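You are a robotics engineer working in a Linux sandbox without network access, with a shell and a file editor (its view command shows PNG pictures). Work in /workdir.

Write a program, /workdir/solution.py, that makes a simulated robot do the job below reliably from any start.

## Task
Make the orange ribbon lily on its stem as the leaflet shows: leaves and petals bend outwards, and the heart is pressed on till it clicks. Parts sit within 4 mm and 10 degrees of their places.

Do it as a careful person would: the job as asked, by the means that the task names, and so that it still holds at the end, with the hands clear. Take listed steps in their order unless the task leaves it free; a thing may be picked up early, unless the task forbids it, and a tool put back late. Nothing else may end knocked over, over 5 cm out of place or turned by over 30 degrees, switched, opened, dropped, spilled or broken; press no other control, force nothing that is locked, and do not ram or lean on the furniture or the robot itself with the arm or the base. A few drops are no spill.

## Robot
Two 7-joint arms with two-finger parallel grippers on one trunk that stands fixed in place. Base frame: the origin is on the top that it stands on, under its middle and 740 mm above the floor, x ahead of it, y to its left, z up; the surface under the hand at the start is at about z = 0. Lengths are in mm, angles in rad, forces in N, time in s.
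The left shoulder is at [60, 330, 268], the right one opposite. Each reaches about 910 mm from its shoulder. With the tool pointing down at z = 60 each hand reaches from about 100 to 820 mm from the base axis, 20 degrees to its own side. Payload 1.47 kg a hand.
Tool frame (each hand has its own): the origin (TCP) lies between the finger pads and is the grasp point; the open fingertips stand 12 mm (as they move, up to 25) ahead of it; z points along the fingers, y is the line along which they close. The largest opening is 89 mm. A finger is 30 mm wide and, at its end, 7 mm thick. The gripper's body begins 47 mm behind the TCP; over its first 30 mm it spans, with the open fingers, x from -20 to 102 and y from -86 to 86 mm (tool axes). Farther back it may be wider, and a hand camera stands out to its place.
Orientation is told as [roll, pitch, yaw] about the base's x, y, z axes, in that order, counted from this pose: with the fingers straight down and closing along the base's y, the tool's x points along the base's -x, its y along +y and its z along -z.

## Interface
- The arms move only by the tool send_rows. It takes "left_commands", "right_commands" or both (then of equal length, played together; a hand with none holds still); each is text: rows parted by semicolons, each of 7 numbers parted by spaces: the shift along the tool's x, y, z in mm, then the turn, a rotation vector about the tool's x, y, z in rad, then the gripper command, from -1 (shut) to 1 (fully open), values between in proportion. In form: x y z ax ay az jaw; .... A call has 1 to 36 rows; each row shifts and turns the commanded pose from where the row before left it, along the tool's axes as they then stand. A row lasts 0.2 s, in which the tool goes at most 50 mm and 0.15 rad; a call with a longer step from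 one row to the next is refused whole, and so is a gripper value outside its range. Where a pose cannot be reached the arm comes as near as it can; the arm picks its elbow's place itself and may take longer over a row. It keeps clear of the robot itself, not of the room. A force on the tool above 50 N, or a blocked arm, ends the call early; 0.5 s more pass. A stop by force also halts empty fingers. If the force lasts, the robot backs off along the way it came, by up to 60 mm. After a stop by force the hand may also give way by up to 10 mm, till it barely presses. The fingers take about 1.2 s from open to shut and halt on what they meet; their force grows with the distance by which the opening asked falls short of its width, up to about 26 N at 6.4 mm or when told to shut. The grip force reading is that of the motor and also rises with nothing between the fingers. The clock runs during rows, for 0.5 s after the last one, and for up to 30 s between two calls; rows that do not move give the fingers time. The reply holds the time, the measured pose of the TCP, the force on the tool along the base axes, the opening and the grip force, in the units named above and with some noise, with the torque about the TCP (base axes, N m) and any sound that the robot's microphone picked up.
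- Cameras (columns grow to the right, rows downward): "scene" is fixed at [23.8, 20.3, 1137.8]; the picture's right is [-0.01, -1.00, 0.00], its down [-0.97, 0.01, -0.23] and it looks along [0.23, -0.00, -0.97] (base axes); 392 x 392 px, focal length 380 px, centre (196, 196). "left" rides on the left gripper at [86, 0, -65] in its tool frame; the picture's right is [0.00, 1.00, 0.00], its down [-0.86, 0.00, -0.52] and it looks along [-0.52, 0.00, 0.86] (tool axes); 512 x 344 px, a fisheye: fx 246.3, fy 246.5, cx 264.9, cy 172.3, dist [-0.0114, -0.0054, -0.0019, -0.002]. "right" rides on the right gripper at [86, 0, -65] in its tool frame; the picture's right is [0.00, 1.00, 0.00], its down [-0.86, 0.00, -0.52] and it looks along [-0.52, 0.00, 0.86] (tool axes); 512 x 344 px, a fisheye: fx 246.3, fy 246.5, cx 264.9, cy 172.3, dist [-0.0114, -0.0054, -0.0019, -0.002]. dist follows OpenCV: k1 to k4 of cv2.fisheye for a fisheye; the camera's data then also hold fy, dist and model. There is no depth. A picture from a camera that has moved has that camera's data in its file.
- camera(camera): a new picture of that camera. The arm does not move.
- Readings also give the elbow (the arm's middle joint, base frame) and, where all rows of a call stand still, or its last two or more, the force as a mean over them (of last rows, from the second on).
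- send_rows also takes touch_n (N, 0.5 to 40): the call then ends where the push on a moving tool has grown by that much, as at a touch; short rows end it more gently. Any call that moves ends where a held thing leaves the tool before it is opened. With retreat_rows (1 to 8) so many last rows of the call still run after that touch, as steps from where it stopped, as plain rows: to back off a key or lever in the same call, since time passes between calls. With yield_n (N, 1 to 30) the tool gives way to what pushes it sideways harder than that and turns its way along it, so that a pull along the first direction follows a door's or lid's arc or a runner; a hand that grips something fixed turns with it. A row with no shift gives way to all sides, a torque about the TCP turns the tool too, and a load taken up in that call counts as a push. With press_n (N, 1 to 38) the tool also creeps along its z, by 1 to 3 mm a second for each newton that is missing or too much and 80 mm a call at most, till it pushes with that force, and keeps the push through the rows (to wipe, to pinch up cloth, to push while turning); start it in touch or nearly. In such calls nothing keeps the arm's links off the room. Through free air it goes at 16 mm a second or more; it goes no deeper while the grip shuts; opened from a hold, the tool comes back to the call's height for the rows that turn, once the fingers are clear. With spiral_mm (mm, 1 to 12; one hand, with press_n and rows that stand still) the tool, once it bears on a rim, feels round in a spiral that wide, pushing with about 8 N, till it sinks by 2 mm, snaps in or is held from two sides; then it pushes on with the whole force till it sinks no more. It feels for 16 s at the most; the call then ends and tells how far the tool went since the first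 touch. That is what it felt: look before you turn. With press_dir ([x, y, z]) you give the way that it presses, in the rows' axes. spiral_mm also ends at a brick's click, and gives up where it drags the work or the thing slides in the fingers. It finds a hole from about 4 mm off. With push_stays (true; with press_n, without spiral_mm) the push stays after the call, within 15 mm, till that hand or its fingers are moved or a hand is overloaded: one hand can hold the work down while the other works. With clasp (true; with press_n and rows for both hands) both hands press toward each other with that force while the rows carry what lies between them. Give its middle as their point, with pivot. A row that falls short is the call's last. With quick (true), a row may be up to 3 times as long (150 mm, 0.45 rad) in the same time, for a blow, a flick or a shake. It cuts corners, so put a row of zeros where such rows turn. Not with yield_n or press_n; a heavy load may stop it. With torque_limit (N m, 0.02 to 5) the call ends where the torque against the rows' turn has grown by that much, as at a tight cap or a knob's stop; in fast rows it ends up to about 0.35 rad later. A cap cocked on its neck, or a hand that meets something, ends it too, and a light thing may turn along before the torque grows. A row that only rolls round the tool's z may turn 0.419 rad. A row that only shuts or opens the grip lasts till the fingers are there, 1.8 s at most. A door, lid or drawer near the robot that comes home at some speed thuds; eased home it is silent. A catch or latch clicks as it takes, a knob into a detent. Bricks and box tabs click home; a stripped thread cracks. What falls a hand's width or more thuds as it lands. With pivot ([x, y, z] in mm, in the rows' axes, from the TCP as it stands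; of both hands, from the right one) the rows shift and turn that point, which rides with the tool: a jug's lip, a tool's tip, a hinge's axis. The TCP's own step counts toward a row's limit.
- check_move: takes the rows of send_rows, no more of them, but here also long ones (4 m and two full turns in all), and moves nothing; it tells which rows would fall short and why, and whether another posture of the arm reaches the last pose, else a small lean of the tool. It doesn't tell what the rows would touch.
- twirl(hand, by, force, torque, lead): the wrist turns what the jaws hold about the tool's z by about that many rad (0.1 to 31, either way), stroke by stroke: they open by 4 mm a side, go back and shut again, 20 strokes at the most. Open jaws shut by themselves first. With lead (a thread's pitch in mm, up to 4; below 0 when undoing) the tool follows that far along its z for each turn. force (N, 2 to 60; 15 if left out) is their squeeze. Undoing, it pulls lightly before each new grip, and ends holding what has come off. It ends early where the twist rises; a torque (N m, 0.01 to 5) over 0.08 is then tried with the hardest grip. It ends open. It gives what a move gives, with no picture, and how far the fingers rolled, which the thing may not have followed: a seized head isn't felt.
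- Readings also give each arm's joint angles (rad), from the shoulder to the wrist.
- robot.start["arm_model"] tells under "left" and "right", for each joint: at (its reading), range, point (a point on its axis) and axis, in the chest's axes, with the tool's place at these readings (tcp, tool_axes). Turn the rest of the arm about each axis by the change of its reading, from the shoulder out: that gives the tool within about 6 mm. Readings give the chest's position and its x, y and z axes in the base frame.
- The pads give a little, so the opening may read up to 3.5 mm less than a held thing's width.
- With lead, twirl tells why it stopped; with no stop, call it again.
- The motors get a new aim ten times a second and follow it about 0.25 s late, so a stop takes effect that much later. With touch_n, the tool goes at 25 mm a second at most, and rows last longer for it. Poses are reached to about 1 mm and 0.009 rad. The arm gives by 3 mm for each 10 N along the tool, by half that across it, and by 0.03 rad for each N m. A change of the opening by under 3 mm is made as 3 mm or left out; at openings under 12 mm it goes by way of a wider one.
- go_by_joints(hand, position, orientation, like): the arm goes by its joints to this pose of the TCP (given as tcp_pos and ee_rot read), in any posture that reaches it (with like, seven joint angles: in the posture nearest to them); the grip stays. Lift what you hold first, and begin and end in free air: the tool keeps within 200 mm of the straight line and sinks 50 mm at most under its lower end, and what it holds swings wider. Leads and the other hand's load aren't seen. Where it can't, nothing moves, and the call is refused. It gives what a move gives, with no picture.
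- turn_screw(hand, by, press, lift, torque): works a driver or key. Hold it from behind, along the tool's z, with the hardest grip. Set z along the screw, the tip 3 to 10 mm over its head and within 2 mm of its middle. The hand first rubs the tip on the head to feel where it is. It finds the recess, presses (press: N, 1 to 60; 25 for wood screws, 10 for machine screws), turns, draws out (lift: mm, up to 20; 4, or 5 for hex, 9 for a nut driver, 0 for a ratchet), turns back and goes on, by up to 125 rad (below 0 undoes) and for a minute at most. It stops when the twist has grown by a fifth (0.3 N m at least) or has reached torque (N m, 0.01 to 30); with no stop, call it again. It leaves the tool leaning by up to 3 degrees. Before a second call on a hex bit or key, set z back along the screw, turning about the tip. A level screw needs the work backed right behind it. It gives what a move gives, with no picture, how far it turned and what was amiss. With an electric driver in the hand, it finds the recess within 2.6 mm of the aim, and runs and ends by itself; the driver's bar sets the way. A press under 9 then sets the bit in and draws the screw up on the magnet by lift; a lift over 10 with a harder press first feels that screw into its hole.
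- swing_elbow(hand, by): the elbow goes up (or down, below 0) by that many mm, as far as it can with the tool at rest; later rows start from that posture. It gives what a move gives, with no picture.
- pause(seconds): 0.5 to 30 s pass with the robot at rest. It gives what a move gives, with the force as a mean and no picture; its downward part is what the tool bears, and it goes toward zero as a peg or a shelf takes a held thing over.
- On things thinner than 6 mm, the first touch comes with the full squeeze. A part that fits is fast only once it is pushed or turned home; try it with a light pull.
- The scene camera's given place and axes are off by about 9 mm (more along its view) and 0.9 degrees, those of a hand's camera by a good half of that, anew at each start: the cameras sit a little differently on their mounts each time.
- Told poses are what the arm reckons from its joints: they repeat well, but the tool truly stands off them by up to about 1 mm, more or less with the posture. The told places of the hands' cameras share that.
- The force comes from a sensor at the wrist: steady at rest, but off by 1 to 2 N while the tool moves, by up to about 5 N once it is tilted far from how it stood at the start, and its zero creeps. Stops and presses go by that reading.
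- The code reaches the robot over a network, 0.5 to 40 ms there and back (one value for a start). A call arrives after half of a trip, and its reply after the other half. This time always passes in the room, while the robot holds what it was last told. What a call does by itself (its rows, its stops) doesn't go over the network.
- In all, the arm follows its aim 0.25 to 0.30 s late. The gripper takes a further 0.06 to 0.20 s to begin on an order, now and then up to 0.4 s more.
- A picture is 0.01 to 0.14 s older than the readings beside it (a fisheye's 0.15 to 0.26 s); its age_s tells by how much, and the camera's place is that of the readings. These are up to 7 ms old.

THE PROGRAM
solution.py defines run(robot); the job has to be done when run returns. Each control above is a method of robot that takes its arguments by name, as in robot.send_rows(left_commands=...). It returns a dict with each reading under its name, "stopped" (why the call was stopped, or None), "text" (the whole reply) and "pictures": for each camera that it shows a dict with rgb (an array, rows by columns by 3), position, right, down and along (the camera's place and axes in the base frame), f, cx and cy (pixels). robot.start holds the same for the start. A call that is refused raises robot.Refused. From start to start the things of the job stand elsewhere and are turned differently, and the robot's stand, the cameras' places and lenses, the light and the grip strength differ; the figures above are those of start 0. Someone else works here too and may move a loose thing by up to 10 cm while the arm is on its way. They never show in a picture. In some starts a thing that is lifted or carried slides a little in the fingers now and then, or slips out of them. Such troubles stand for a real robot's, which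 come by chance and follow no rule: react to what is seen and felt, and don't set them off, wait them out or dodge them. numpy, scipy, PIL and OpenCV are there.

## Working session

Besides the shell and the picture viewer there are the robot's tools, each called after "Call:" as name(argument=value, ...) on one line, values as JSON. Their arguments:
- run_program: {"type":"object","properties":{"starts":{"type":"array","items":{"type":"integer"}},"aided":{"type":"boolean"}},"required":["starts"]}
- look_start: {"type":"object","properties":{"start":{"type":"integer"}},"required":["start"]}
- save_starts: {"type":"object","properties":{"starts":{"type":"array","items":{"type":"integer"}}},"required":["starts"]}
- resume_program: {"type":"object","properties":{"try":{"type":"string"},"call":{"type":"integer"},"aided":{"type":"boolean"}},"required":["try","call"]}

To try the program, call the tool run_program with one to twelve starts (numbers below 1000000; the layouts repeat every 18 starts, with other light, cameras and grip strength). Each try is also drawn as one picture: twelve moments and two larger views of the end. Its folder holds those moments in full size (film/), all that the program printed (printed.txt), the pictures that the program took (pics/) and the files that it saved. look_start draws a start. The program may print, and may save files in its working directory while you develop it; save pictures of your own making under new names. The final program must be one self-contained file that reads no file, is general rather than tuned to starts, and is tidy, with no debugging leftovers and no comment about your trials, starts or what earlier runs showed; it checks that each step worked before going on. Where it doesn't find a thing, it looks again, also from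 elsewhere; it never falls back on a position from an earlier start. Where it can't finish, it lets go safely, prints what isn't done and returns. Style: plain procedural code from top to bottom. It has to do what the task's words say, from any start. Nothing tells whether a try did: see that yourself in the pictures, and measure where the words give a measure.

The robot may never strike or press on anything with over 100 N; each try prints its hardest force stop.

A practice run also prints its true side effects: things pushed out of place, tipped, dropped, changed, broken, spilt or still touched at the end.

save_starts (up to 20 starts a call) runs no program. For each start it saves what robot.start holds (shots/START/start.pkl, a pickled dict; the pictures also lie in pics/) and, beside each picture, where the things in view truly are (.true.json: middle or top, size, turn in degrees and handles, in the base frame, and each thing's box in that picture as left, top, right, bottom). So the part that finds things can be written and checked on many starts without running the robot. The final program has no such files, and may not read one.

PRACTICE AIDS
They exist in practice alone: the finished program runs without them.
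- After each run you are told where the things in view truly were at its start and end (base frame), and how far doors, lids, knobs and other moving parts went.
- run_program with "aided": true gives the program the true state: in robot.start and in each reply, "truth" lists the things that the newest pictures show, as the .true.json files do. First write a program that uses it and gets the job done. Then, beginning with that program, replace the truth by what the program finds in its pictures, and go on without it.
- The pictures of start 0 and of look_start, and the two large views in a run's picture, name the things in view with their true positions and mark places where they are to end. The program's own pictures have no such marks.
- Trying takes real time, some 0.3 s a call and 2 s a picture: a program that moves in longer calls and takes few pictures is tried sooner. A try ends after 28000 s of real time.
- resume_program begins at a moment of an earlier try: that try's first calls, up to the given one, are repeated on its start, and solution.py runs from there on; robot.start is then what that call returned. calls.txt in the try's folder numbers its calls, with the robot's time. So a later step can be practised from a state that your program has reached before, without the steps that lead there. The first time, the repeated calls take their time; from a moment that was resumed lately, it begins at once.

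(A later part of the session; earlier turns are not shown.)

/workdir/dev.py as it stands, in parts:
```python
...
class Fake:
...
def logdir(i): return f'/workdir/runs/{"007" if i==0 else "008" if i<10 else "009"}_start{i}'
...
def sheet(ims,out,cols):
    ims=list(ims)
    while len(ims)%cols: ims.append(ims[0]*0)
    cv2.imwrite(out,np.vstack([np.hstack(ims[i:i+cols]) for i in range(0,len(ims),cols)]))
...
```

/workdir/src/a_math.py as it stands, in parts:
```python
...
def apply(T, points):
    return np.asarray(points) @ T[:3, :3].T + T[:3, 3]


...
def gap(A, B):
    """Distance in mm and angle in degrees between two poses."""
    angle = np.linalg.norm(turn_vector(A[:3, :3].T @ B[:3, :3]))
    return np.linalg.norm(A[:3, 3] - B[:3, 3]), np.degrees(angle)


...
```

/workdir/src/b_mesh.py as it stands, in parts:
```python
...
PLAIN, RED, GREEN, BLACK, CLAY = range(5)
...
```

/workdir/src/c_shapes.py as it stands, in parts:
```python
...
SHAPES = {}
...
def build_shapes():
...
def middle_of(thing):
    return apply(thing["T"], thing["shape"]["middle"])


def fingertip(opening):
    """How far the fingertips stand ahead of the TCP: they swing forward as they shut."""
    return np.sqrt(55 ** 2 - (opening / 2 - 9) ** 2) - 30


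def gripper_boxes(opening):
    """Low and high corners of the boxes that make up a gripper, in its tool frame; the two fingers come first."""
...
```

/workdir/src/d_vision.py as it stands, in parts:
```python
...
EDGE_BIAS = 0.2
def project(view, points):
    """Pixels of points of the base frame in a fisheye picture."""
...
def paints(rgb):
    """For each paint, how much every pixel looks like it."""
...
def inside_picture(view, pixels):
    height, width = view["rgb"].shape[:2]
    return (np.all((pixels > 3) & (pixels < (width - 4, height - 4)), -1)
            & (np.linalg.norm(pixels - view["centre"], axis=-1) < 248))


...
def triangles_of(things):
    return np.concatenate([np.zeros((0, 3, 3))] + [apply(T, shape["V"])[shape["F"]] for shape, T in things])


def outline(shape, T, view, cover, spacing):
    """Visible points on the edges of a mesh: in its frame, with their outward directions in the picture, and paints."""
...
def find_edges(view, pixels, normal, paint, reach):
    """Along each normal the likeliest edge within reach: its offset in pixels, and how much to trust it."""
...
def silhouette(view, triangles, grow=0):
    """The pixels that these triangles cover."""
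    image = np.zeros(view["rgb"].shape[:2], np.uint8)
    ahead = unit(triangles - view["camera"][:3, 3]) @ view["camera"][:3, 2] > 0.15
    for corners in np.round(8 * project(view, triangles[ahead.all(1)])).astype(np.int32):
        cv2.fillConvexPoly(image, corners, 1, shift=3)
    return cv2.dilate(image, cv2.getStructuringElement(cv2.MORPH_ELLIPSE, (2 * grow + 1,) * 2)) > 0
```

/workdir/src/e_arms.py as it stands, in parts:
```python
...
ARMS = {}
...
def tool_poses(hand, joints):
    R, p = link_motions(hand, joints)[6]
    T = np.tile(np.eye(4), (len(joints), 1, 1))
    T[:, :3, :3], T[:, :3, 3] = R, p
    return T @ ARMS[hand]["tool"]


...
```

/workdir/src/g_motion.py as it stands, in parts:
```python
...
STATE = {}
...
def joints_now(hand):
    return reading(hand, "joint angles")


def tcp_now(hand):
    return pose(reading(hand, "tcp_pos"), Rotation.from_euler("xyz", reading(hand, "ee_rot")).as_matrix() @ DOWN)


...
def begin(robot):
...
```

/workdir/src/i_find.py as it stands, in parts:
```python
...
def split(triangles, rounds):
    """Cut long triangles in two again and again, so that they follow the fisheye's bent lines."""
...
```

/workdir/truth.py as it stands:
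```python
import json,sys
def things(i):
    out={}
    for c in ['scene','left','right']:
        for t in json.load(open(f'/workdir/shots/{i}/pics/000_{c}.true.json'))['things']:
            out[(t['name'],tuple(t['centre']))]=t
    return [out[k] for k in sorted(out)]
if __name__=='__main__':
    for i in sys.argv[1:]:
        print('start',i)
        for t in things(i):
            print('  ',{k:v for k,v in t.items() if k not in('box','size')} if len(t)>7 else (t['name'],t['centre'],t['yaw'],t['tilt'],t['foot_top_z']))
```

Call:
run_program(starts=[0,1,2,3])

```text
start 0: the program ran to its end; ended at 263 s after 175 calls; force stops 0; side effects: none; picture: runs/012_start0/film.png
truly, at the start (base frame, mm): flower pot middle [292.0, 78.0, 86.0], turned -78.0 degrees; long satin leaf middle [501.0, -248.0, 2.0], turned -56.0 degrees; long satin leaf middle [377.0, -171.0, 41.0], turned 0.0 degrees; short satin leaf middle [367.0, -229.0, 25.0], turned 0.0 degrees; short satin leaf middle [300.0, -429.0, 3.0], turned 147.0 degrees; large petal ring middle [186.0, 359.0, 21.0], turned 92.0 degrees; wide satin petal middle [357.0, 496.0, 1.0], turned -154.0 degrees; wide satin petal middle [288.0, 312.0, 29.0], turned 9.0 degrees; wide satin petal middle [415.0, 270.0, 9.0], turned -157.0 degrees; wide satin petal middle [178.0, 200.0, 6.0], turned -54.0 degrees; wide satin petal middle [288.0, 188.0, 3.0], turned 157.0 degrees; wide satin petal middle [140.0, 474.0, 1.0], turned -160.0 degrees; small petal ring middle [127.0, 0.0, 7.0], turned 14.0 degrees; upright satin petal middle [82.0, -98.0, 2.0], turned -52.0 degrees; upright satin petal middle [273.0, -171.0, 38.0], turned 0.0 degrees; upright satin petal middle [273.0, -229.0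, 38.0], turned 0.0 degrees
truly, at the end (base frame, mm): flower pot middle [292.0, 78.0, 86.0], turned -78.0 degrees; long satin leaf middle [501.0, -248.0, 2.0], turned -56.0 degrees; long satin leaf middle [377.0, -171.0, 41.0], turned 0.0 degrees; short satin leaf middle [367.0, -229.0, 25.0], turned 0.0 degrees; short satin leaf middle [300.0, -429.0, 3.0], turned 147.0 degrees; large petal ring middle [186.0, 359.0, 21.0], turned 92.0 degrees; wide satin petal middle [357.0, 496.0, 1.0], turned -154.0 degrees; wide satin petal middle [288.0, 312.0, 29.0], turned 9.0 degrees; wide satin petal middle [415.0, 270.0, 9.0], turned -157.0 degrees; wide satin petal middle [178.0, 200.0, 6.0], turned -54.0 degrees; wide satin petal middle [288.0, 188.0, 3.0], turned 157.0 degrees; wide satin petal middle [140.0, 474.0, 1.0], turned -160.0 degrees; small petal ring middle [127.0, 0.0, 7.0], turned 14.0 degrees; upright satin petal middle [82.0, -98.0, 2.0], turned -52.0 degrees; upright satin petal middle [273.0, -171.0, 38.0], turned 0.0 degrees; upright satin petal middle [273.0, -229.0, 38.0], turned 0.0 degrees
enough
home 0 rounds 3 calls 175 real 228

start 1: the program ran to its end; ended at 377 s after 372 calls; force stops 0; side effects: none; picture: runs/012_start1/film.png
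truly, at the start (base frame, mm): flower pot middle [319.0, -30.0, 86.0], turned 66.0 degrees; long satin leaf middle [294.0, -159.0, 2.0], turned 37.0 degrees; long satin leaf middle [427.0, -271.0, 41.0], turned 0.0 degrees; short satin leaf middle [417.0, -329.0, 25.0], turned 0.0 degrees; short satin leaf middle [382.0, -530.0, 3.0], turned 85.0 degrees; large petal ring middle [348.0, 138.0, 21.0], turned -47.0 degrees; wide satin petal middle [169.0, 42.0, 1.0], turned -64.0 degrees; wide satin petal middle [347.0, 240.0, 30.0], turned 0.0 degrees; wide satin petal middle [562.0, 270.0, 1.0], turned 78.0 degrees; wide satin petal middle [293.0, 419.0, 1.0], turned 104.0 degrees; wide satin petal middle [111.0, 138.0, 1.0], turned 170.0 degrees; wide satin petal middle [419.0, 132.0, 8.0], turned 135.0 degrees; small petal ring middle [257.0, 332.0, 21.0], turned -180.0 degrees; upright satin petal middle [200.0, -342.0, 9.0], turned -121.0 degrees; upright satin petal middle [323.0, -271.0, 38.0], turned 0.0 degrees; upright satin petal middle [323.0, -329.0, 38.0], turned 0.0 degrees
truly, at the end (base frame, mm): flower pot middle [319.0, -30.0, 86.0], turned 66.0 degrees; long satin leaf middle [340.0, 18.0, 80.0], turned 66.0 degrees; long satin leaf middle [427.0, -271.0, 41.0], turned 0.0 degrees; short satin leaf middle [417.0, -329.0, 25.0], turned 0.0 degrees; short satin leaf middle [382.0, -530.0, 3.0], turned 85.0 degrees; large petal ring middle [348.0, 138.0, 21.0], turned -47.0 degrees; wide satin petal middle [169.0, 42.0, 1.0], turned -64.0 degrees; wide satin petal middle [347.0, 240.0, 30.0], turned 0.0 degrees; wide satin petal middle [293.0, 419.0, 1.0], turned 104.0 degrees; wide satin petal middle [111.0, 138.0, 1.0], turned 170.0 degrees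; wide satin petal middle [419.0, 132.0, 8.0], turned 135.0 degrees; small petal ring middle [257.0, 332.0, 21.0], turned -180.0 degrees; upright satin petal middle [200.0, -342.0, 9.0], turned -121.0 degrees; upright satin petal middle [323.0, -271.0, 38.0], turned 0.0 degrees; upright satin petal middle [323.0, -329.0, 38.0], turned 0.0 degrees; upright satin petal middle [541.0, -420.0, 2.0], turned -16.0 degrees
ne 1131, in find_parts
    points = painted_cells(views, sure, low, high)
  File "solution.py", line 1030, in painted_cells
    cells, counts = np.unique(np.concatenate(cells), return_counts=True)
                              ~~~~~~~~~~~~~~^^^^^^^
ValueError: need at least one array to concatenate

home 1 rounds 3 calls 372 real 333

start 2: the program ran to its end; ended at 408 s after 245 calls; force stops 0; side effects: none; picture: runs/012_start2/film.png
truly, at the start (base frame, mm): flower pot middle [341.0, 96.0, 86.0], turned -89.0 degrees; long satin leaf middle [182.0, -164.0, 2.0], turned -29.0 degrees; long satin leaf middle [400.0, -102.0, 41.0], turned 3.0 degrees; short satin leaf middle [392.0, -161.0, 25.0], turned 3.0 degrees; short satin leaf middle [388.0, -335.0, 3.0], turned 22.0 degrees; large petal ring middle [339.0, 542.0, 7.0], turned 48.0 degrees; wide satin petal middle [465.0, 343.0, 8.0], turned 156.0 degrees; wide satin petal middle [347.0, 390.0, 30.0], turned 0.0 degrees; wide satin petal middle [453.0, 188.0, 1.0], turned -99.0 degrees; wide satin petal middle [118.0, 477.0, 1.0], turned -148.0 degrees; wide satin petal middle [226.0, 217.0, 1.0], turned 141.0 degrees; wide satin petal middle [596.0, 353.0, 1.0], turned -18.0 degrees; small petal ring middle [232.0, 382.0, 21.0], turned -84.0 degrees; upright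 satin petal middle [464.0, -173.0, 9.0], turned 165.0 degrees; upright satin petal middle [295.0, -108.0, 38.0], turned 3.0 degrees; upright satin petal middle [298.0, -166.0, 38.0], turned 3.0 degrees
truly, at the end (base frame, mm): flower pot middle [341.0, 96.0, 86.0], turned -89.0 degrees; long satin leaf middle [182.0, -164.0, 2.0], turned -29.0 degrees; long satin leaf middle [338.0, 198.0, 22.0], turned 90.0 degrees; short satin leaf middle [392.0, -161.0, 25.0], turned 3.0 degrees; short satin leaf middle [388.0, -335.0, 3.0], turned 22.0 degrees; large petal ring middle [339.0, 542.0, 7.0], turned 48.0 degrees; wide satin petal middle [465.0, 343.0, 8.0], turned 156.0 degrees; wide satin petal middle [347.0, 390.0, 30.0], turned 0.0 degrees; wide satin petal middle [453.0, 188.0, 1.0], turned -99.0 degrees; wide satin petal middle [118.0, 477.0, 1.0], turned -148.0 degrees; wide satin petal middle [226.0, 217.0, 1.0], turned 141.0 degrees; wide satin petal middle [596.0, 353.0, 1.0], turned -18.0 degrees; small petal ring middle [232.0, 382.0, 21.0], turned -84.0 degrees; upright satin petal middle [463.0, -173.0, 9.0], turned 165.0 degrees; upright satin petal middle [295.0, -108.0, 38.0], turned 3.0 degrees; upright satin petal middle [298.0, -166.0, 38.0], turned 3.0 degrees
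enough
home 0 rounds 3 calls 245 real 406

start 3: the program ran to its end; ended at 513 s after 378 calls; force stops 0; side effects: none; picture: runs/012_start3/film.png
truly, at the start (base frame, mm): flower pot middle [376.0, 28.0, 86.0], turned -93.0 degrees; long satin leaf middle [280.0, -390.0, 2.0], turned 19.0 degrees; long satin leaf middle [427.0, -171.0, 41.0], turned 0.0 degrees; short satin leaf middle [417.0, -229.0, 25.0], turned 0.0 degrees; short satin leaf middle [487.0, -16.0, 3.0], turned 97.0 degrees; large petal ring middle [424.0, 488.0, 14.0], turned 133.0 degrees; wide satin petal middle [262.0, 464.0, 8.0], turned -88.0 degrees; wide satin petal middle [307.0, 367.0, 29.0], turned -8.0 degrees; wide satin petal middle [278.0, 175.0, 1.0], turned 8.0 degrees; wide satin petal middle [462.0, 380.0, 8.0], turned 162.0 degrees; wide satin petal middle [408.0, 266.0, 9.0], turned 170.0 degrees; wide satin petal middle [232.0, 5.0, 1.0], turned 152.0 degrees; small petal ring middle [285.0, 271.0, 21.0], turned 166.0 degrees; upright satin petal middle [191.0, -268.0, 8.0], turned -22.0 degrees; upright satin petal middle [323.0, -171.0, 38.0], turned 0.0 degrees; upright satin petal middle [323.0, -229.0, 38.0], turned 0.0 degrees
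truly, at the end (base frame, mm): flower pot middle [449.0, 59.0, 86.0], turned -90.0 degrees; long satin leaf middle [257.0, -371.0, 18.0], turned -55.0 degrees; long satin leaf middle [41.0, -210.0, 18.0], turned -97.0 degrees; short satin leaf middle [417.0, -229.0, 25.0], turned 0.0 degrees; short satin leaf middle [487.0, -16.0, 3.0], turned 97.0 degrees; large petal ring middle [424.0, 488.0, 14.0], turned 133.0 degrees; wide satin petal middle [262.0, 464.0, 8.0], turned -88.0 degrees; wide satin petal middle [307.0, 367.0, 29.0], turned -8.0 degrees; wide satin petal middle [278.0, 175.0, 1.0], turned 8.0 degrees; wide satin petal middle [462.0, 380.0, 8.0], turned 162.0 degrees; wide satin petal middle [408.0, 266.0, 9.0], turned 170.0 degrees; wide satin petal middle [232.0, 5.0, 1.0], turned 152.0 degrees; small petal ring middle [285.0, 271.0, 21.0], turned 166.0 degrees; upright satin petal middle [191.0, -268.0, 8.0], turned -22.0 degrees; upright satin petal middle [323.0, -171.0, 38.0], turned 0.0 degrees; upright satin petal middle [323.0, -229.0, 38.0], turned 0.0 degrees
enough
home 0 rounds 3 calls 378 real 386
```

```bash
cd /workdir/runs && for i in 0 1 2 3; do echo == $i; grep -v '^ \|^Trace' 012_start$i/log.txt | grep -v heap | cut -c1-220; grep -v '^ *[0-9]* *[0-9]*    heap' 012_start$i/log.txt | grep '^ *[0-9]' | cut -c1-230; done
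```

```text
== 0
  114   137 PART long leaf [ 501.16 -247.55    3.84]  0
  118   157    no way right look_at [ 499.24 -242.89   95.78] [ 0.    0.01 -1.  ]
  118   157    no way right look_at [ 515.19 -264.44   89.97] [-0.17  0.35 -0.92]
  118   158    no way right look_at [ 493.95 -254.39   94.18] [ 0.06  0.24 -0.97]
  118   158    no way right look_at [ 471.4  -223.41   89.97] [ 0.33 -0.22 -0.92]
  118   159    no way right look_at [ 499.24 -242.89   95.78] [ 0.    0.01 -1.  ]
  118   159    no way right look_at [ 515.19 -264.44   89.97] [-0.17  0.35 -0.92]
  118   160    no way right look_at [ 493.95 -254.39   94.18] [ 0.06  0.24 -0.97]
  118   160    no way right look_at [ 471.4  -223.41   89.97] [ 0.33 -0.22 -0.92]
  120   162    no way right park [ 230. -520.  400.] [ 0.  0. -1.]
  174   193    no way right survey [420. -70. 310.] [ 0.07  0.   -1.  ]
  174   193    no way right survey [400. -60. 310.] [ 0.19  0.03 -0.98]
  174   193    no way right survey [ 250. -120.  310.] [-0.43 -0.08 -0.9 ]
  174   193    no way right survey [ 330. -250.  310.] [-0.   -0.02 -1.  ]
  174   194    no way right survey [ 430. -220.  310.] [-0.01  0.01 -1.  ]
  174   194    no way right survey [ 400. -330.  310.] [-0.28  0.   -0.96]
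  174   194    no way right survey [ 400. -360.  310.] [ 0.27  0.02 -0.96]
  174   195    no way right survey [ 330. -430.  310.] [-0.    0.19 -0.98]
  174   195    no way right survey [ 370. -600.  310.] [-0.36  0.   -0.93]
  174   195    no way right survey [ 330. -600.  310.] [-0.   -0.1  -0.99]
  174   195    no way right survey [ 290. -620.  310.] [ 0.27  0.05 -0.96]
  174   195    no way right survey [ 180. -640.  310.] [-0.    0.36 -0.93]
  174   214 PART long leaf [ 506.05 -250.02    2.28]  0
  175   223    no way right look_at [ 502.89 -261.83   87.4 ] [ 0.09  0.24 -0.97]
  175   224    no way right look_at [ 509.44 -242.86   90.6 ] [ 0.01 -0.   -1.  ]
  175   224    no way right look_at [ 508.61 -264.     87.4 ] [ 0.02  0.26 -0.97]
  175   224    no way right look_at [ 528.75 -269.4    84.47] [-0.22  0.32 -0.92]
  175   225    no way right look_at [ 502.89 -261.83   87.4 ] [ 0.09  0.24 -0.97]
  175   225    no way right look_at [ 509.44 -242.86   90.6 ] [ 0.01 -0.   -1.  ]
  175   226    no way right look_at [ 508.61 -264.     87.4 ] [ 0.02  0.26 -0.97]
  175   227    no way right look_at [ 528.75 -269.4    84.47] [-0.22  0.32 -0.92]
  175   227    no way right look_at [ 502.89 -261.83   87.4 ] [ 0.09  0.24 -0.97]
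  175   228    no way right look_at [ 509.44 -242.86   90.6 ] [ 0.01 -0.   -1.  ]
  175   228    no way right look_at [ 508.61 -264.     87.4 ] [ 0.02  0.26 -0.97]
  175   228    no way right look_at [ 528.75 -269.4    84.47] [-0.22  0.32 -0.92]
== 1
ValueError: need at least one array to concatenate

  114   143 PART long leaf [ 293.92 -158.7     3.14]  0
  133   169    refit long leaf 0.85 [0.52 1.18] [ 293.87 -159.      2.59]
  133   169    above -0.5
  133   174    plan ('left', False, np.float64(6.8), np.float64(5.7), array([ 0.12,  0.12, -0.98]))
  137   179    still there long leaf 0.8 [110. 133.] [ 0.79  0.48 -0.26]
  142   181    at grasp [-0.16 -0.36  0.37] [-0.2  -0.11  0.07] 12.4 13.0
  143   183    gripped [-0.2  -0.11  0.06] 4.0 5.7 25.8
  144   184    holding left 4.0 None
  148   192    REFUSED go_by_joints it found no way there; nothing moved
  151   194    REFUSED go_by_joints it found no way there; nothing moved
  152   194    REFUSED go_by_joints it found no way there; nothing moved
  173   212    refit long leaf 0.63 [ 7.97 43.48] [263.51 140.2  174.41]
  173   213    take over 4.0 (np.float64(3.6), np.float64(26.6), array([ 0.04,  0.5 , -0.87]))
  177   217    still there long leaf 0.79 [124. 152.] [ 0.88 -1.37 -1.94]
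  182   220    at grasp [-0.09  0.16 -0.45] [-0.05 -0.03 -0.02] 33.2 33.0
  183   221    gripped [-0.01 -1.69 -0.04] 26.0 26.6 28.4
  185   222    holding right 26.0 2.2
  194   231    still there pot 0.7 [470. 665.] [ 0.83  0.2  -0.02]
  199   237    REFUSED go_by_joints it found no way there; nothing moved
  212   251    measure 0.63 0.62 [ 118.   46.  259. 1309. 1098. 1100.] part [ 2.65 -1.32 -0.94] 4.0 seat [ 0.39 -1.04 -0.09] 0.7
  218   254    feel 0 0 0 6 -0.0 -0.2 13.8 0.0 0.0 0.0|-0.1 0.3 10.4 0.5 0.4 2.3|-0.8 1.1 7.7 -0.1 1.1 3.2
  222   257    feel 0.7 0 0 2 0.6 0.2 10.5 -1.1 0.3 2.2|0.3 0.1 10.2 -0.9 0.2 3.4
  239   268    feel -0.7 0 0 13 -0.8 0.2 11.5 0.1 -0.1 -0.1|-0.9 0.5 9.6 0.3 0.4 0.8|-0.7 1.0 8.4 0.1 1.0 0.4|-1.1 1.1 7.2 0.1 0.7 0.4|-0.7 1.2 6.0 0.3 2.6 0.6|-0.7 1.1 5.8 0.0 1.4 0.2|-0.8 1.2 5.8 0.1 0.8 0.1|-1.0 1.0 1.1 0.4 -0.
  243   271    measure 0.78 0.55 [  65.  210. 1099.  965.] part [-0.24 -0.9   0.17] 1.1 seat [ 0.17  0.1  -0.15] 0.2
  243   271    sits (np.True_, np.True_) [-1.08 -0.04  0.32] [-0.35  1.02  0.45]
  243   271 PART long leaf [ 427.64 -271.52   41.18] slot 0
  252   277    no way left park [230. 520. 400.] [ 0.  0. -1.]
  253   278    no way right look_at [ 432.86 -239.84  119.41] [-0.12 -0.37 -0.92]
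  253   279    no way right look_at [ 433.62 -301.3   121.51] [-0.11  0.37 -0.92]
  253   279    no way right look_at [ 437.81 -257.34  123.88] [-0.2  -0.12 -0.97]
  253   280    no way right look_at [ 440.78 -284.16  123.88] [-0.2   0.12 -0.97]
  253   281    no way right look_at [ 432.86 -239.84  119.41] [-0.12 -0.37 -0.92]
  253   282    no way right look_at [ 433.62 -301.3   121.51] [-0.11  0.37 -0.92]
  253   282    no way right look_at [ 437.81 -257.34  123.88] [-0.2  -0.12 -0.97]
  253   283    no way right look_at [ 440.78 -284.16  123.88] [-0.2   0.12 -0.97]
  253   284    no way right look_at [ 432.86 -239.84  119.41] [-0.12 -0.37 -0.92]
  253   284    no way right look_at [ 433.62 -301.3   121.51] [-0.11  0.37 -0.92]
  253   285    no way right look_at [ 437.81 -257.34  123.88] [-0.2  -0.12 -0.97]
  253   285    no way right look_at [ 440.78 -284.16  123.88] [-0.2   0.12 -0.97]
  255   289    no way right park [ 230. -520.  400.] [ 0.  0. -1.]
  264   292    no way left survey [420.  70. 310.] [ 0.07  0.   -1.  ]
  273   295    no way left survey [400.  60. 310.] [ 0.19 -0.03 -0.98]
  282   298    no way left survey [250. 120. 310.] [-0.43  0.08 -0.9 ]
  291   301    no way left survey [330. 250. 310.] [-0.    0.02 -1.  ]
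  300   304    no way left survey [430. 220. 310.] [-0.01 -0.01 -1.  ]
  309   307    no way left survey [400. 330. 310.] [-0.28  0.   -0.96]
  318   310    no way left survey [400. 360. 310.] [ 0.27 -0.02 -0.96]
  327   313    no way left survey [330. 430. 310.] [-0.   -0.19 -0.98]
  336   316    no way left survey [370. 600. 310.] [-0.36  0.   -0.93]
  345   319    no way left survey [330. 600. 310.] [-0.    0.1  -0.99]
  354   322    no way left survey [290. 620. 310.] [ 0.27 -0.05 -0.96]
  363   326    no way left survey [180. 640. 310.] [-0.   -0.36 -0.93]
  372   329    no way left park [230. 520. 400.] [ 0.  0. -1.]
  372   329    no way right survey [420. -70. 310.] [ 0.07  0.   -1.  ]
  372   330    no way right survey [400. -60. 310.] [ 0.19  0.03 -0.98]
  372   330    no way right survey [ 250. -120.  310.] [-0.43 -0.08 -0.9 ]
  372   330    no way right survey [ 330. -250.  310.] [-0.   -0.02 -1.  ]
  372   331    no way right survey [ 430. -220.  310.] [-0.01  0.01 -1.  ]
  372   331    no way right survey [ 400. -330.  310.] [-0.28  0.   -0.96]
  372   331    no way right survey [ 400. -360.  310.] [ 0.27  0.02 -0.96]
  372   332    no way right survey [ 330. -430.  310.] [-0.    0.19 -0.98]
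  372   332    no way right survey [ 370. -600.  310.] [-0.36  0.   -0.93]
  372   332    no way right survey [ 330. -600.  310.] [-0.   -0.1  -0.99]
  372   333    no way right survey [ 290. -620.  310.] [ 0.27  0.05 -0.96]
  372   333    no way right survey [ 180. -640.  310.] [-0.    0.36 -0.93]
  372   333 Traceback (most recent call last):
== 2
  114   149 PART long leaf [ 183.48 -163.71    3.18]  0
  132   174    refit long leaf 0.88 [1.8  1.22] [ 183.18 -164.06    2.08]
  132   174    above -1.34
  132   180    plan ('left', False, np.float64(6.1), np.float64(4.9), array([-0.,  0., -1.]))
  136   183    no way left grip [ 170.55 -119.45   75.16] [-0.  0. -1.]
  136   183 PART long leaf [ 400.47 -102.84   41.26] slot 0
  145   191    no way left park [230. 520. 400.] [ 0.  0. -1.]
  164   203    refit long leaf 0.91 [0.58 0.54] [ 400.31 -102.67   40.71]
  164   203    above -0.33
  164   206    plan ('right', True, np.float64(5.2), np.float64(24.4), array([-0.03, -0.  , -1.  ]))
  168   208    still there long leaf 0.94 [81. 81.] [ 0.13 -0.53 -0.47]
  173   210    at grasp [0.26 0.19 0.1 ] [0.21 0.15 0.11] 30.7 31.0
  174   211    gripped [0.1  0.25 0.11] 24.3 24.4 28.0
  175   212    holding right 24.3 3.9
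  175   214    no way left park [230. 520. 400.] [ 0.  0. -1.]
  182   219    still there pot 0.72 [599. 827.] [ 0.25 -0.43  0.24]
  184   223    no way left look_at [329.11 161.37 118.76] [-0.03 -0.85 -0.53]
  184   225    no way left look_at [262.87  72.04 139.71] [ 0.62 -0.01 -0.78]
  185   229    no way left look_at [266.63  92.64 139.71] [ 0.6  -0.17 -0.78]
  185   230    no way left look_at [260.46  90.34 133.1 ] [ 0.65 -0.27 -0.71]
  185   232    no way left look_at [305.43 154.6  118.76] [ 0.19 -0.83 -0.53]
  185   234    no way left look_at [321.04 150.69 133.1 ] [ 0.09 -0.7  -0.71]
  185   237    no way left look_at [329.11 161.37 118.76] [-0.03 -0.85 -0.53]
  185   240    no way left look_at [262.87  72.04 139.71] [ 0.62 -0.01 -0.78]
  186   246    no way left look_at [266.63  92.64 139.71] [ 0.6  -0.17 -0.78]
  186   248    no way left look_at [260.46  90.34 133.1 ] [ 0.65 -0.27 -0.71]
  186   250    no way left look_at [305.43 154.6  118.76] [ 0.19 -0.83 -0.53]
  186   252    no way left look_at [321.04 150.69 133.1 ] [ 0.09 -0.7  -0.71]
  187   255    measure 0.5 0.71 [115. 862.] part [ 0.32 -1.16  0.79] 0.7 seat [-0.21  0.19 -0.55] 0.1
  187   255    refit long leaf 0.46 [0.46 0.78] [344.65  33.85 110.61]
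  188   256    holding right 24.3 4.4
  188   258    no way left park [230. 520. 400.] [ 0.  0. -1.]
  191   260    REFUSED go_by_joints it found no way there; nothing moved
  193   262    REFUSED go_by_joints it found no way there; nothing moved
  200   266    still there pot 0.75 [636. 845.] [ 0.99 -0.09  0.76]
  202   270    no way left look_at [269.74  87.25 139.27] [ 0.54  0.31 -0.78]
  205   274    no way left look_at [411.1   97.23 145.04] [-0.7   0.07 -0.71]
  205   275    no way left look_at [417.51  99.27 139.27] [-0.6   0.17 -0.78]
  205   276    no way left look_at [421.27 119.88 139.27] [-0.62  0.01 -0.78]
  205   277    no way left look_at [409.42  77.34 136.39] [-0.64  0.28 -0.72]
  205   278    no way left look_at [422.32 139.25 136.39] [-0.65 -0.25 -0.72]
  205   279    no way left look_at [408.54  80.34 139.27] [-0.54  0.32 -0.78]
  206   282    measure 0.67 0.62 [ 146.  132. 1381.  860.] part [ 1.46 -1.48  1.25] 1.1 seat [ 1.28 -0.35 -0.  ] 0.2
  207   283    holding right 24.3 5.4
  207   284    no way left park [230. 520. 400.] [ 0.  0. -1.]
  210   285    still there pot 0.76 [628. 818.] [0.11 0.47 0.29]
  215   291    no way left look_at [412.45  96.75 145.22] [-0.7   0.07 -0.71]
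  215   292    no way left look_at [418.86  98.79 139.45] [-0.6   0.17 -0.78]
  215   293    no way left look_at [410.77  76.86 136.58] [-0.64  0.28 -0.72]
  215   295    no way left look_at [422.62 119.4  139.45] [-0.62  0.01 -0.78]
  215   296    no way left look_at [423.67 138.77 136.58] [-0.65 -0.25 -0.72]
  215   297    no way left look_at [409.89  79.86 139.45] [-0.54  0.32 -0.78]
  216   300    measure 0.71 0.63 [ 143.  132. 1377.  844.] part [ 0.08  0.25 -0.05] 0.1 seat [0.07 0.1  0.06] 0.0
  217   301    holding right 24.3 4.5
  217   302    no way left park [230. 520. 400.] [ 0.  0. -1.]
  220   303    still there pot 0.76 [625. 820.] [-0.05  0.22  0.36]
  225   309    no way left look_at [412.47  96.82 145.07] [-0.7   0.07 -0.71]
  225   310    no way left look_at [418.88  98.86 139.3 ] [-0.6   0.17 -0.78]
  225   311    no way left look_at [410.79  76.93 136.43] [-0.64  0.28 -0.72]
  225   312    no way left look_at [422.64 119.46 139.3 ] [-0.62  0.01 -0.78]
  225   313    no way left look_at [423.68 138.84 136.43] [-0.65 -0.25 -0.72]
  225   314    no way left look_at [409.91  79.93 139.3 ] [-0.54  0.32 -0.78]
  226   317    measure 0.68 0.63 [ 142.  132. 1376.  849.] part [0.04 0.14 0.13] 0.1 seat [ 0.07 -0.07  0.24] 0.1
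  227   318    holding right 24.3 7.7
  227   318    no way left park [230. 520. 400.] [ 0.  0. -1.]
  230   321    still there pot 0.76 [625. 822.] [0.15 0.2  0.1 ]
  235   327    no way left look_at [412.32  96.87 145.3 ] [-0.7   0.07 -0.71]
  235   328    no way left look_at [418.73  98.92 139.53] [-0.6   0.17 -0.78]
  235   328    no way left look_at [410.64  76.98 136.66] [-0.64  0.28 -0.72]
  235   329    no way left look_at [422.49 119.52 139.53] [-0.62  0.01 -0.78]
  235   331    no way left look_at [423.54 138.9  136.66] [-0.65 -0.25 -0.72]
  235   332    no way left look_at [409.76  79.99 139.53] [-0.54  0.32 -0.78]
  236   335    measure 0.67 0.61 [ 144.  133. 1377.  848.] part [0.05 0.07 0.27] 0.2 seat [-0.17  0.03  0.04] 0.3
  237   337    no way left park [230. 520. 400.] [ 0.  0. -1.]
  237   337    no way right lay_down [  76.49 -122.33  124.98] [ 0.  0. -1.]
  237   346    no way right lay_down [ 260.84 -384.15  124.98] [ 0.  0. -1.]
  237   354    no way right lay_down [ 277.67 -376.49  124.98] [ 0.  0. -1.]
  237   363    no way right lay_down [ 284.15 -359.16  124.98] [ 0.  0. -1.]
  237   363    laid down [341.48 157.28 110.9 ]
  239   373 PART long leaf [ 183.18 -164.06    3.42]  1
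  245   383    no way left look_at [ 162.26 -138.82   87.61] [ 0.11 -0.21 -0.97]
  245   385    no way left look_at [ 174.37 -157.81   91.57] [-0.01  0.02 -1.  ]
  245   386    no way left look_at [ 154.97 -160.27   90.04] [ 0.25  0.03 -0.97]
  245   388    no way left look_at [ 141.08 -154.25   85.45] [ 0.38 -0.02 -0.92]
  245   388    no way left look_at [ 144.4  -146.64   85.45] [ 0.36 -0.12 -0.92]
  245   390    no way left look_at [ 154.82 -164.68   90.04] [ 0.24  0.1  -0.97]
  245   392    no way left look_at [ 162.26 -138.82   87.61] [ 0.11 -0.21 -0.97]
  245   393    no way left look_at [ 174.37 -157.81   91.57] [-0.01  0.02 -1.  ]
  245   395    no way left look_at [ 154.97 -160.27   90.04] [ 0.25  0.03 -0.97]
  245   396    no way left look_at [ 141.08 -154.25   85.45] [ 0.38 -0.02 -0.92]
  245   397    no way left look_at [ 144.4  -146.64   85.45] [ 0.36 -0.12 -0.92]
  245   398    no way left look_at [ 154.82 -164.68   90.04] [ 0.24  0.1  -0.97]
  245   400    no way left look_at [ 162.26 -138.82   87.61] [ 0.11 -0.21 -0.97]
  245   401    no way left look_at [ 174.37 -157.81   91.57] [-0.01  0.02 -1.  ]
  245   403    no way left look_at [ 154.97 -160.27   90.04] [ 0.25  0.03 -0.97]
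  245   404    no way left look_at [ 141.08 -154.25   85.45] [ 0.38 -0.02 -0.92]
  245   405    no way left look_at [ 144.4  -146.64   85.45] [ 0.36 -0.12 -0.92]
  245   406    no way left look_at [ 154.82 -164.68   90.04] [ 0.24  0.1  -0.97]
== 3
  114   140 PART long leaf [ 279.09 -389.79    3.22]  0
  127   165    refit long leaf 0.91 [1.26 0.07] [ 279.57 -389.75    2.08]
  127   165    above -1.17
  127   170    plan ('right', False, np.float64(7.1), np.float64(5.3), array([-0.15, -0.08, -0.98]))
  136   178    still there long leaf 0.8 [134. 163.] [-0.34 -0.14 -0.22]
  141   180    at grasp [-0.07  0.44 -0.02] [ 0.07 -0.28 -0.07] 13.7 13.0
  142   181    gripped [ 0.07 -0.28 -0.08] 4.8 5.3 26.4
  143   182    holding right 4.8 None
  143   187    no way right <genexpr> [200. -60. 150.] [ 0.07  0.52 -0.85]
  143   188    no way right <genexpr> [200. -60. 150.] [-0.14  0.79 -0.6 ]
  143   190    no way right <genexpr> [200. -60. 150.] [ 0.11  0.79 -0.6 ]
  143   190    holding right 4.8 None
  143   194    no way right <genexpr> [200. -60. 150.] [ 0.07  0.52 -0.85]
  143   195    no way right <genexpr> [ 200. -120.  150.] [ 0.07  0.52 -0.85]
  143   196    no way right <genexpr> [200. -60. 150.] [ 0.11  0.79 -0.6 ]
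  143   196    holding right 4.8 None
  143   200    no way right <genexpr> [200. -60. 150.] [ 0.07  0.52 -0.85]
  143   202    no way right <genexpr> [200. -60. 150.] [-0.14  0.79 -0.6 ]
  143   204    no way right <genexpr> [200. -60. 150.] [ 0.11  0.79 -0.6 ]
  143   204    holding right 4.8 None
  145   214    STOPPED send_rows stopped in row 5 (right hand): the held thing left the tool; the commanded pose is now the measured one
  145   214    SLIPPED OUT long leaf [ 274.12 -252.22  114.37]
  152   217 PART long leaf [ 426.44 -170.83   40.65] slot 0
  173   234    refit long leaf 0.89 [0.93 0.44] [ 426.52 -170.95   41.73]
  173   234    above 0.87
  173   237    plan ('right', True, np.float64(5.4), np.float64(25.8), array([-0.44,  0.  , -0.9 ]))
  181   242    still there long leaf 0.86 [108. 120.] [-0.35 -0.34 -0.2 ]
  186   244    at grasp [ 0.51 -0.35  0.36] [0.2  0.19 0.12] 33.2 33.0
  187   246    gripped [0.15 0.21 0.11] 25.6 25.8 27.7
  188   247    holding right 25.6 3.4
  195   252    still there pot 0.81 [748. 920.] [ 0.01 -1.16  0.03]
  204   263    measure 0.79 0.19 [ 134.  150.  147. 1225. 1381. 1017.] part [-0.8  -0.09 -0.31] 0.6 seat [-0.35 -0.93  1.01] 0.2
  205   264    holding right 25.6 3.5
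  216   272    still there pot 0.23 [210. 928.] [ 0.58  0.16 -0.04]
  220   275    REFUSED go_by_joints it found no way there; nothing moved
  223   276    REFUSED go_by_joints it found no way there; nothing moved
  224   276    REFUSED go_by_joints it found no way there; nothing moved
  225   276    REFUSED go_by_joints it found no way there; nothing moved
  228   277    REFUSED go_by_joints it found no way there; nothing moved
  229   277    REFUSED go_by_joints it found no way there; nothing moved
  230   277    REFUSED go_by_joints it found no way there; nothing moved
  234   280    REFUSED go_by_joints it found no way there; nothing moved
  237   281    REFUSED go_by_joints it found no way there; nothing moved
  239   283    REFUSED go_by_joints it found no way there; nothing moved
  242   284    REFUSED go_by_joints it found no way there; nothing moved
  243   284    REFUSED go_by_joints it found no way there; nothing moved
  244   284    REFUSED go_by_joints it found no way there; nothing moved
  247   285    REFUSED go_by_joints it found no way there; nothing moved
  248   286    REFUSED go_by_joints it found no way there; nothing moved
  255   291    STOPPED send_rows stopped in row 6 (right hand): the force on the tool changed by as much as was asked; the commanded pose now lies on the row's line, as far 
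  255   291    laid down [  40.48 -148.94   54.39]
```

```bash
cd /workdir && cat > sv.py <<'E'
from dev import *
def load(f):
    views,things,standing,centre=pickle.load(open(f,'rb'))
    if not SHAPES: build_shapes()
    for v in views:
        v['rgb']=v['rgb'].astype(np.float32); v['paint']=paints(v['rgb'])
        rows,columns=np.indices(v['rgb'].shape[:2]); col=(v['paint'][...,RED]>.5)|(v['paint'][...,GREEN]>.9)
        v['open']=inside_picture(v,np.dstack([columns,rows]))&(col|~silhouette(v,v['cover'],2))
    for t in things+standing: t['shape']=SHAPES[t['kind']]
    return views,things,standing,centre
def draw2(view,things,size,scale,centre,standing=(),gamma=.7):
    c=project(view,np.array(centre,float))
    M=np.array([[1/scale,0,c[0]-size],[0,1/scale,c[1]-size]])
    im=cv2.warpAffine(255*(view['rgb']/255)**gamma,M,(int(2*size*scale),)*2,flags=cv2.INTER_CUBIC|cv2.WARP_INVERSE_MAP).clip(0,255).astype(np.uint8)[:,:,::-1].copy()
    for t in things:
        cover=np.concatenate([view['cover'],triangles_of([(s['shape'],s['T']) for s in list(things)+list(standing) if s is not t])])
        pts,n,pa=outline(t['shape'],t['T'],view,cover,2.5)
        if not len(pts): continue
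        px=project(view,apply(t['T'],pts)); o,tr=find_edges(view,px-EDGE_BIAS*n*(pa>0)[:,None],n,pa,1.5); ok=(np.abs(o)<.8)&(tr>.1)
        for u,k in zip((px-c+size)*scale,ok): cv2.circle(im,tuple(np.round(u*8).astype(int)),6,(255,255,0) if k else (255,0,255),-1,cv2.LINE_AA,3)
    return im
def find(spec):
    r,n=spec.split(':'); a,b=r.split('/')
    return sorted(glob.glob(f'/workdir/runs/{int(a):03d}_start{b}/shots/{int(n.rstrip("mr")):05d}_{n[-1] if n[-1] in "mr" else ""}*.pkl'))[0]
if __name__=='__main__':
    size=float(sys.argv[1]); px=int(sys.argv[2]); rows=[]
    for spec in sys.argv[3:]:
        views,things,standing,centre=load(find(spec)); centre=middle_of(things[0]) if centre is None else centre
        ims=[cv2.resize(draw2(v,things,size,px/2/size,centre,standing),(px,px)) for v in views[:3]]
        rows+=ims+[ims[0]*0]*(3-len(ims))
    sheet(rows,'v/a.png',3 if px>300 else 6)
E
python sv.py 100 420 12/1:173 12/1:212 12/3:204
```

```text
(no output)
```

View /workdir/v/a.png

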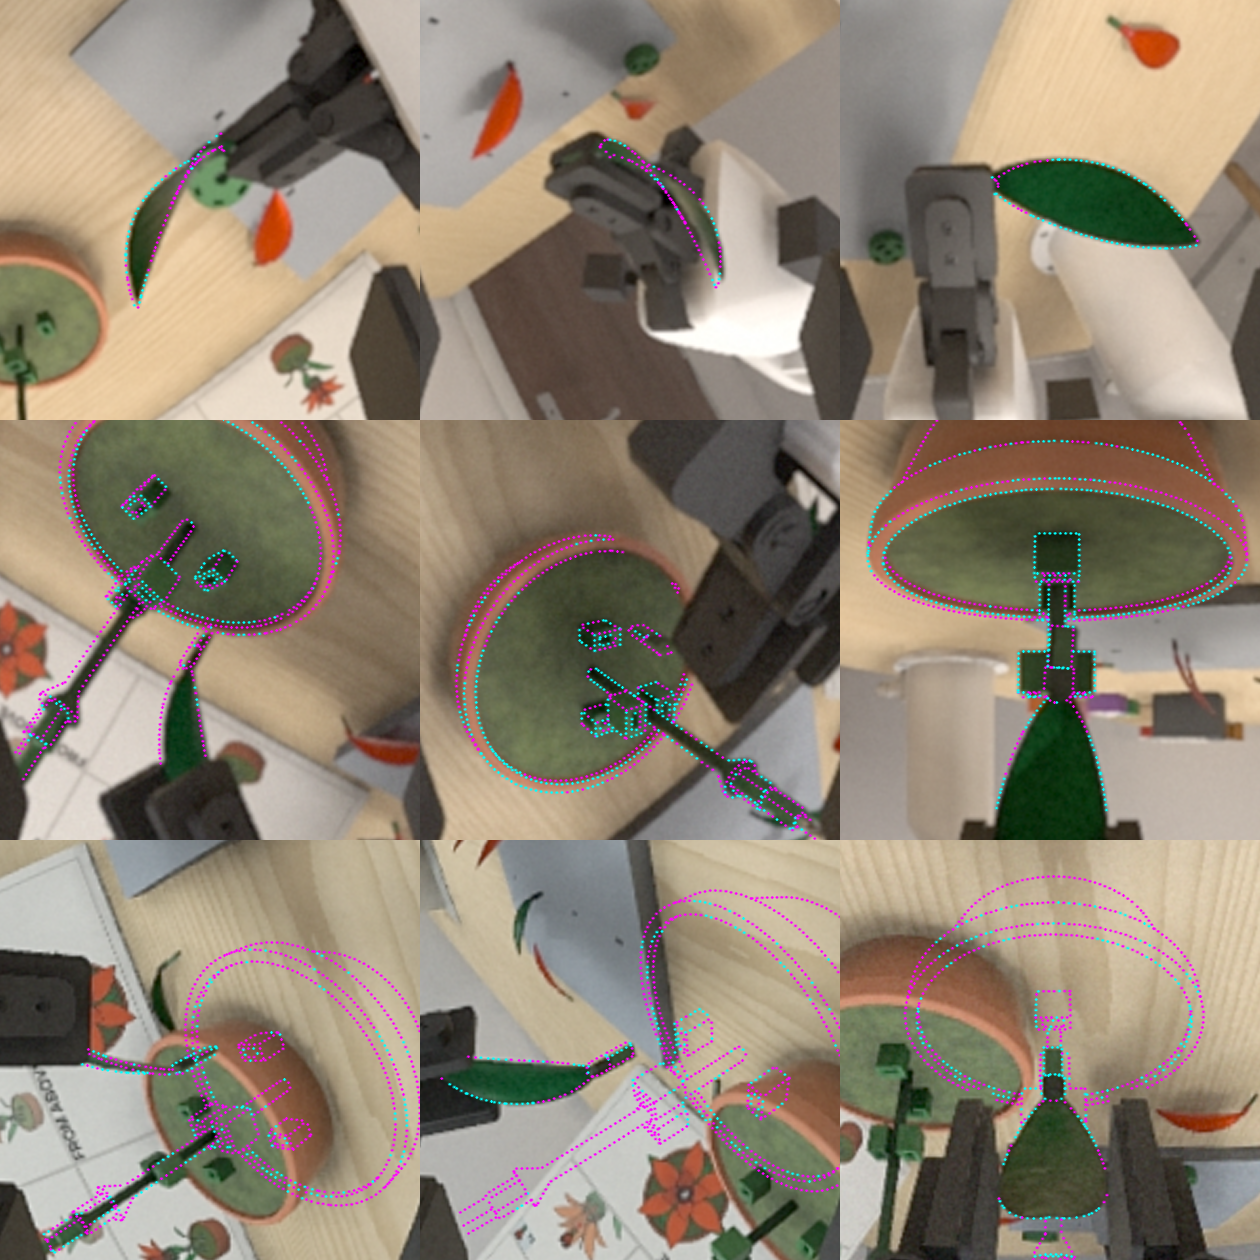

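```bash
cd /workdir && cat > t3.py <<'E'
from dev import *
def hb(o):
    y,tip=o/2,fingertip(o)
    B=[((0,0,-247),60),((0,0,-190),56),((0,0,-130),56),((-45,0,-98),26),((55,0,-115),38),((91,0,-78),32)]
    for s in(1,-1):
        B+=[((0,s*24,-95),44),((3,s*28,-62),32),((0,s*(y+30),tip-66),20),((0,s*(y+10),tip-50),22),((0,s*(y+5),tip-26),18),((8,s*(y+4),tip-8),11),((-8,s*(y+4),tip-8),11)]
    return np.array([b[0] for b in B]),np.array([b[1] for b in B])
for o in (0,30,89):
    c,r=hb(o); out=[]
    for lo,hi in gripper_boxes(o):
        P=np.stack(np.meshgrid(*map(np.linspace,lo,hi,[7]*3)),-1).reshape(-1,3)
        out.append((np.linalg.norm(P[:,None]-c,axis=2)-r).min(1).max().round())
    print(o,np.array(out))
# FK accuracy
import re
for i in (0,5):
    r=Fake(); r.start=pickle.load(open(f'/workdir/shots/{i}/start.pkl','rb')); begin(r); e=[]
    for tag,h,p,rd in pickle.load(open(logdir(i)+'/log.pkl','rb'))[0]:
        STATE['reply']=rd; e.append(gap(tool_poses(h,joints_now(h)[None])[0],tcp_now(h)))
    print(np.max(e,0),np.mean(e,0))
print(ARMS['left']['range'].T)
E
python t3.py; python - <<'E'
import pickle,numpy as np
np.set_printoptions(precision=0,suppress=True)
for i in range(4):
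    import glob
    st,reply,th,so,ar,n=pickle.load(open(sorted(glob.glob(f'/workdir/runs/012_start{i}/cp/*'))[0],'rb'))
    print(i,[(np.array(v[1])[:2],np.array(v[2])) for k,v in so.items() if 'clut' in k])
E
```

```text
0 [ 1.  1. -1. -1.  3.  3.  3.  3.  9. 12.  3.  3. 20. 17.]
30 [ 1.  1. -1. -1.  2.  2.  6.  6.  9. 12.  3.  3. 20. 17.]
89 [ 1.  1. -1. -1. 13. 13.  5.  5.  9. 12.  3.  3. 20. 17.]
[0.92 0.21] [0.57 0.1 ]
[0.84 0.16] [0.4  0.09]
[[-3.05 -2.02 -3.05 -0.05 -3.05 -1.66 -3.05]
 [ 3.05  2.06  3.05  3.16  3.05  3.11  3.05]]
0 [(array([  77., -746.]), array([ 301., -561.,  116.])), (array([ 368., -881.]), array([ 533., -688.,  235.])), (array([ -88., -665.]), array([  37., -545.,   63.]))]
1 [(array([  53., -852.]), array([ 323., -662.,  112.])), (array([ -25., -775.]), array([ 167., -640.,   66.]))]
2 [(array([  20., -715.]), array([ 331., -486.,  114.])), (array([ 394., -871.]), array([ 559., -645.,  203.])), (array([ 239., -603.]), array([ 352., -488.,  104.])), (array([ 442., -932.]), array([ 570., -779.,  214.])), (array([ -32., -622.]), array([ 156., -481.,   65.]))]
3 [(array([ -59., -680.]), array([ 168., -532.,   69.])), (array([ 136., -740.]), array([ 326., -562.,  114.])), (array([  21., -765.]), array([ 163., -637.,   63.]))]
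```

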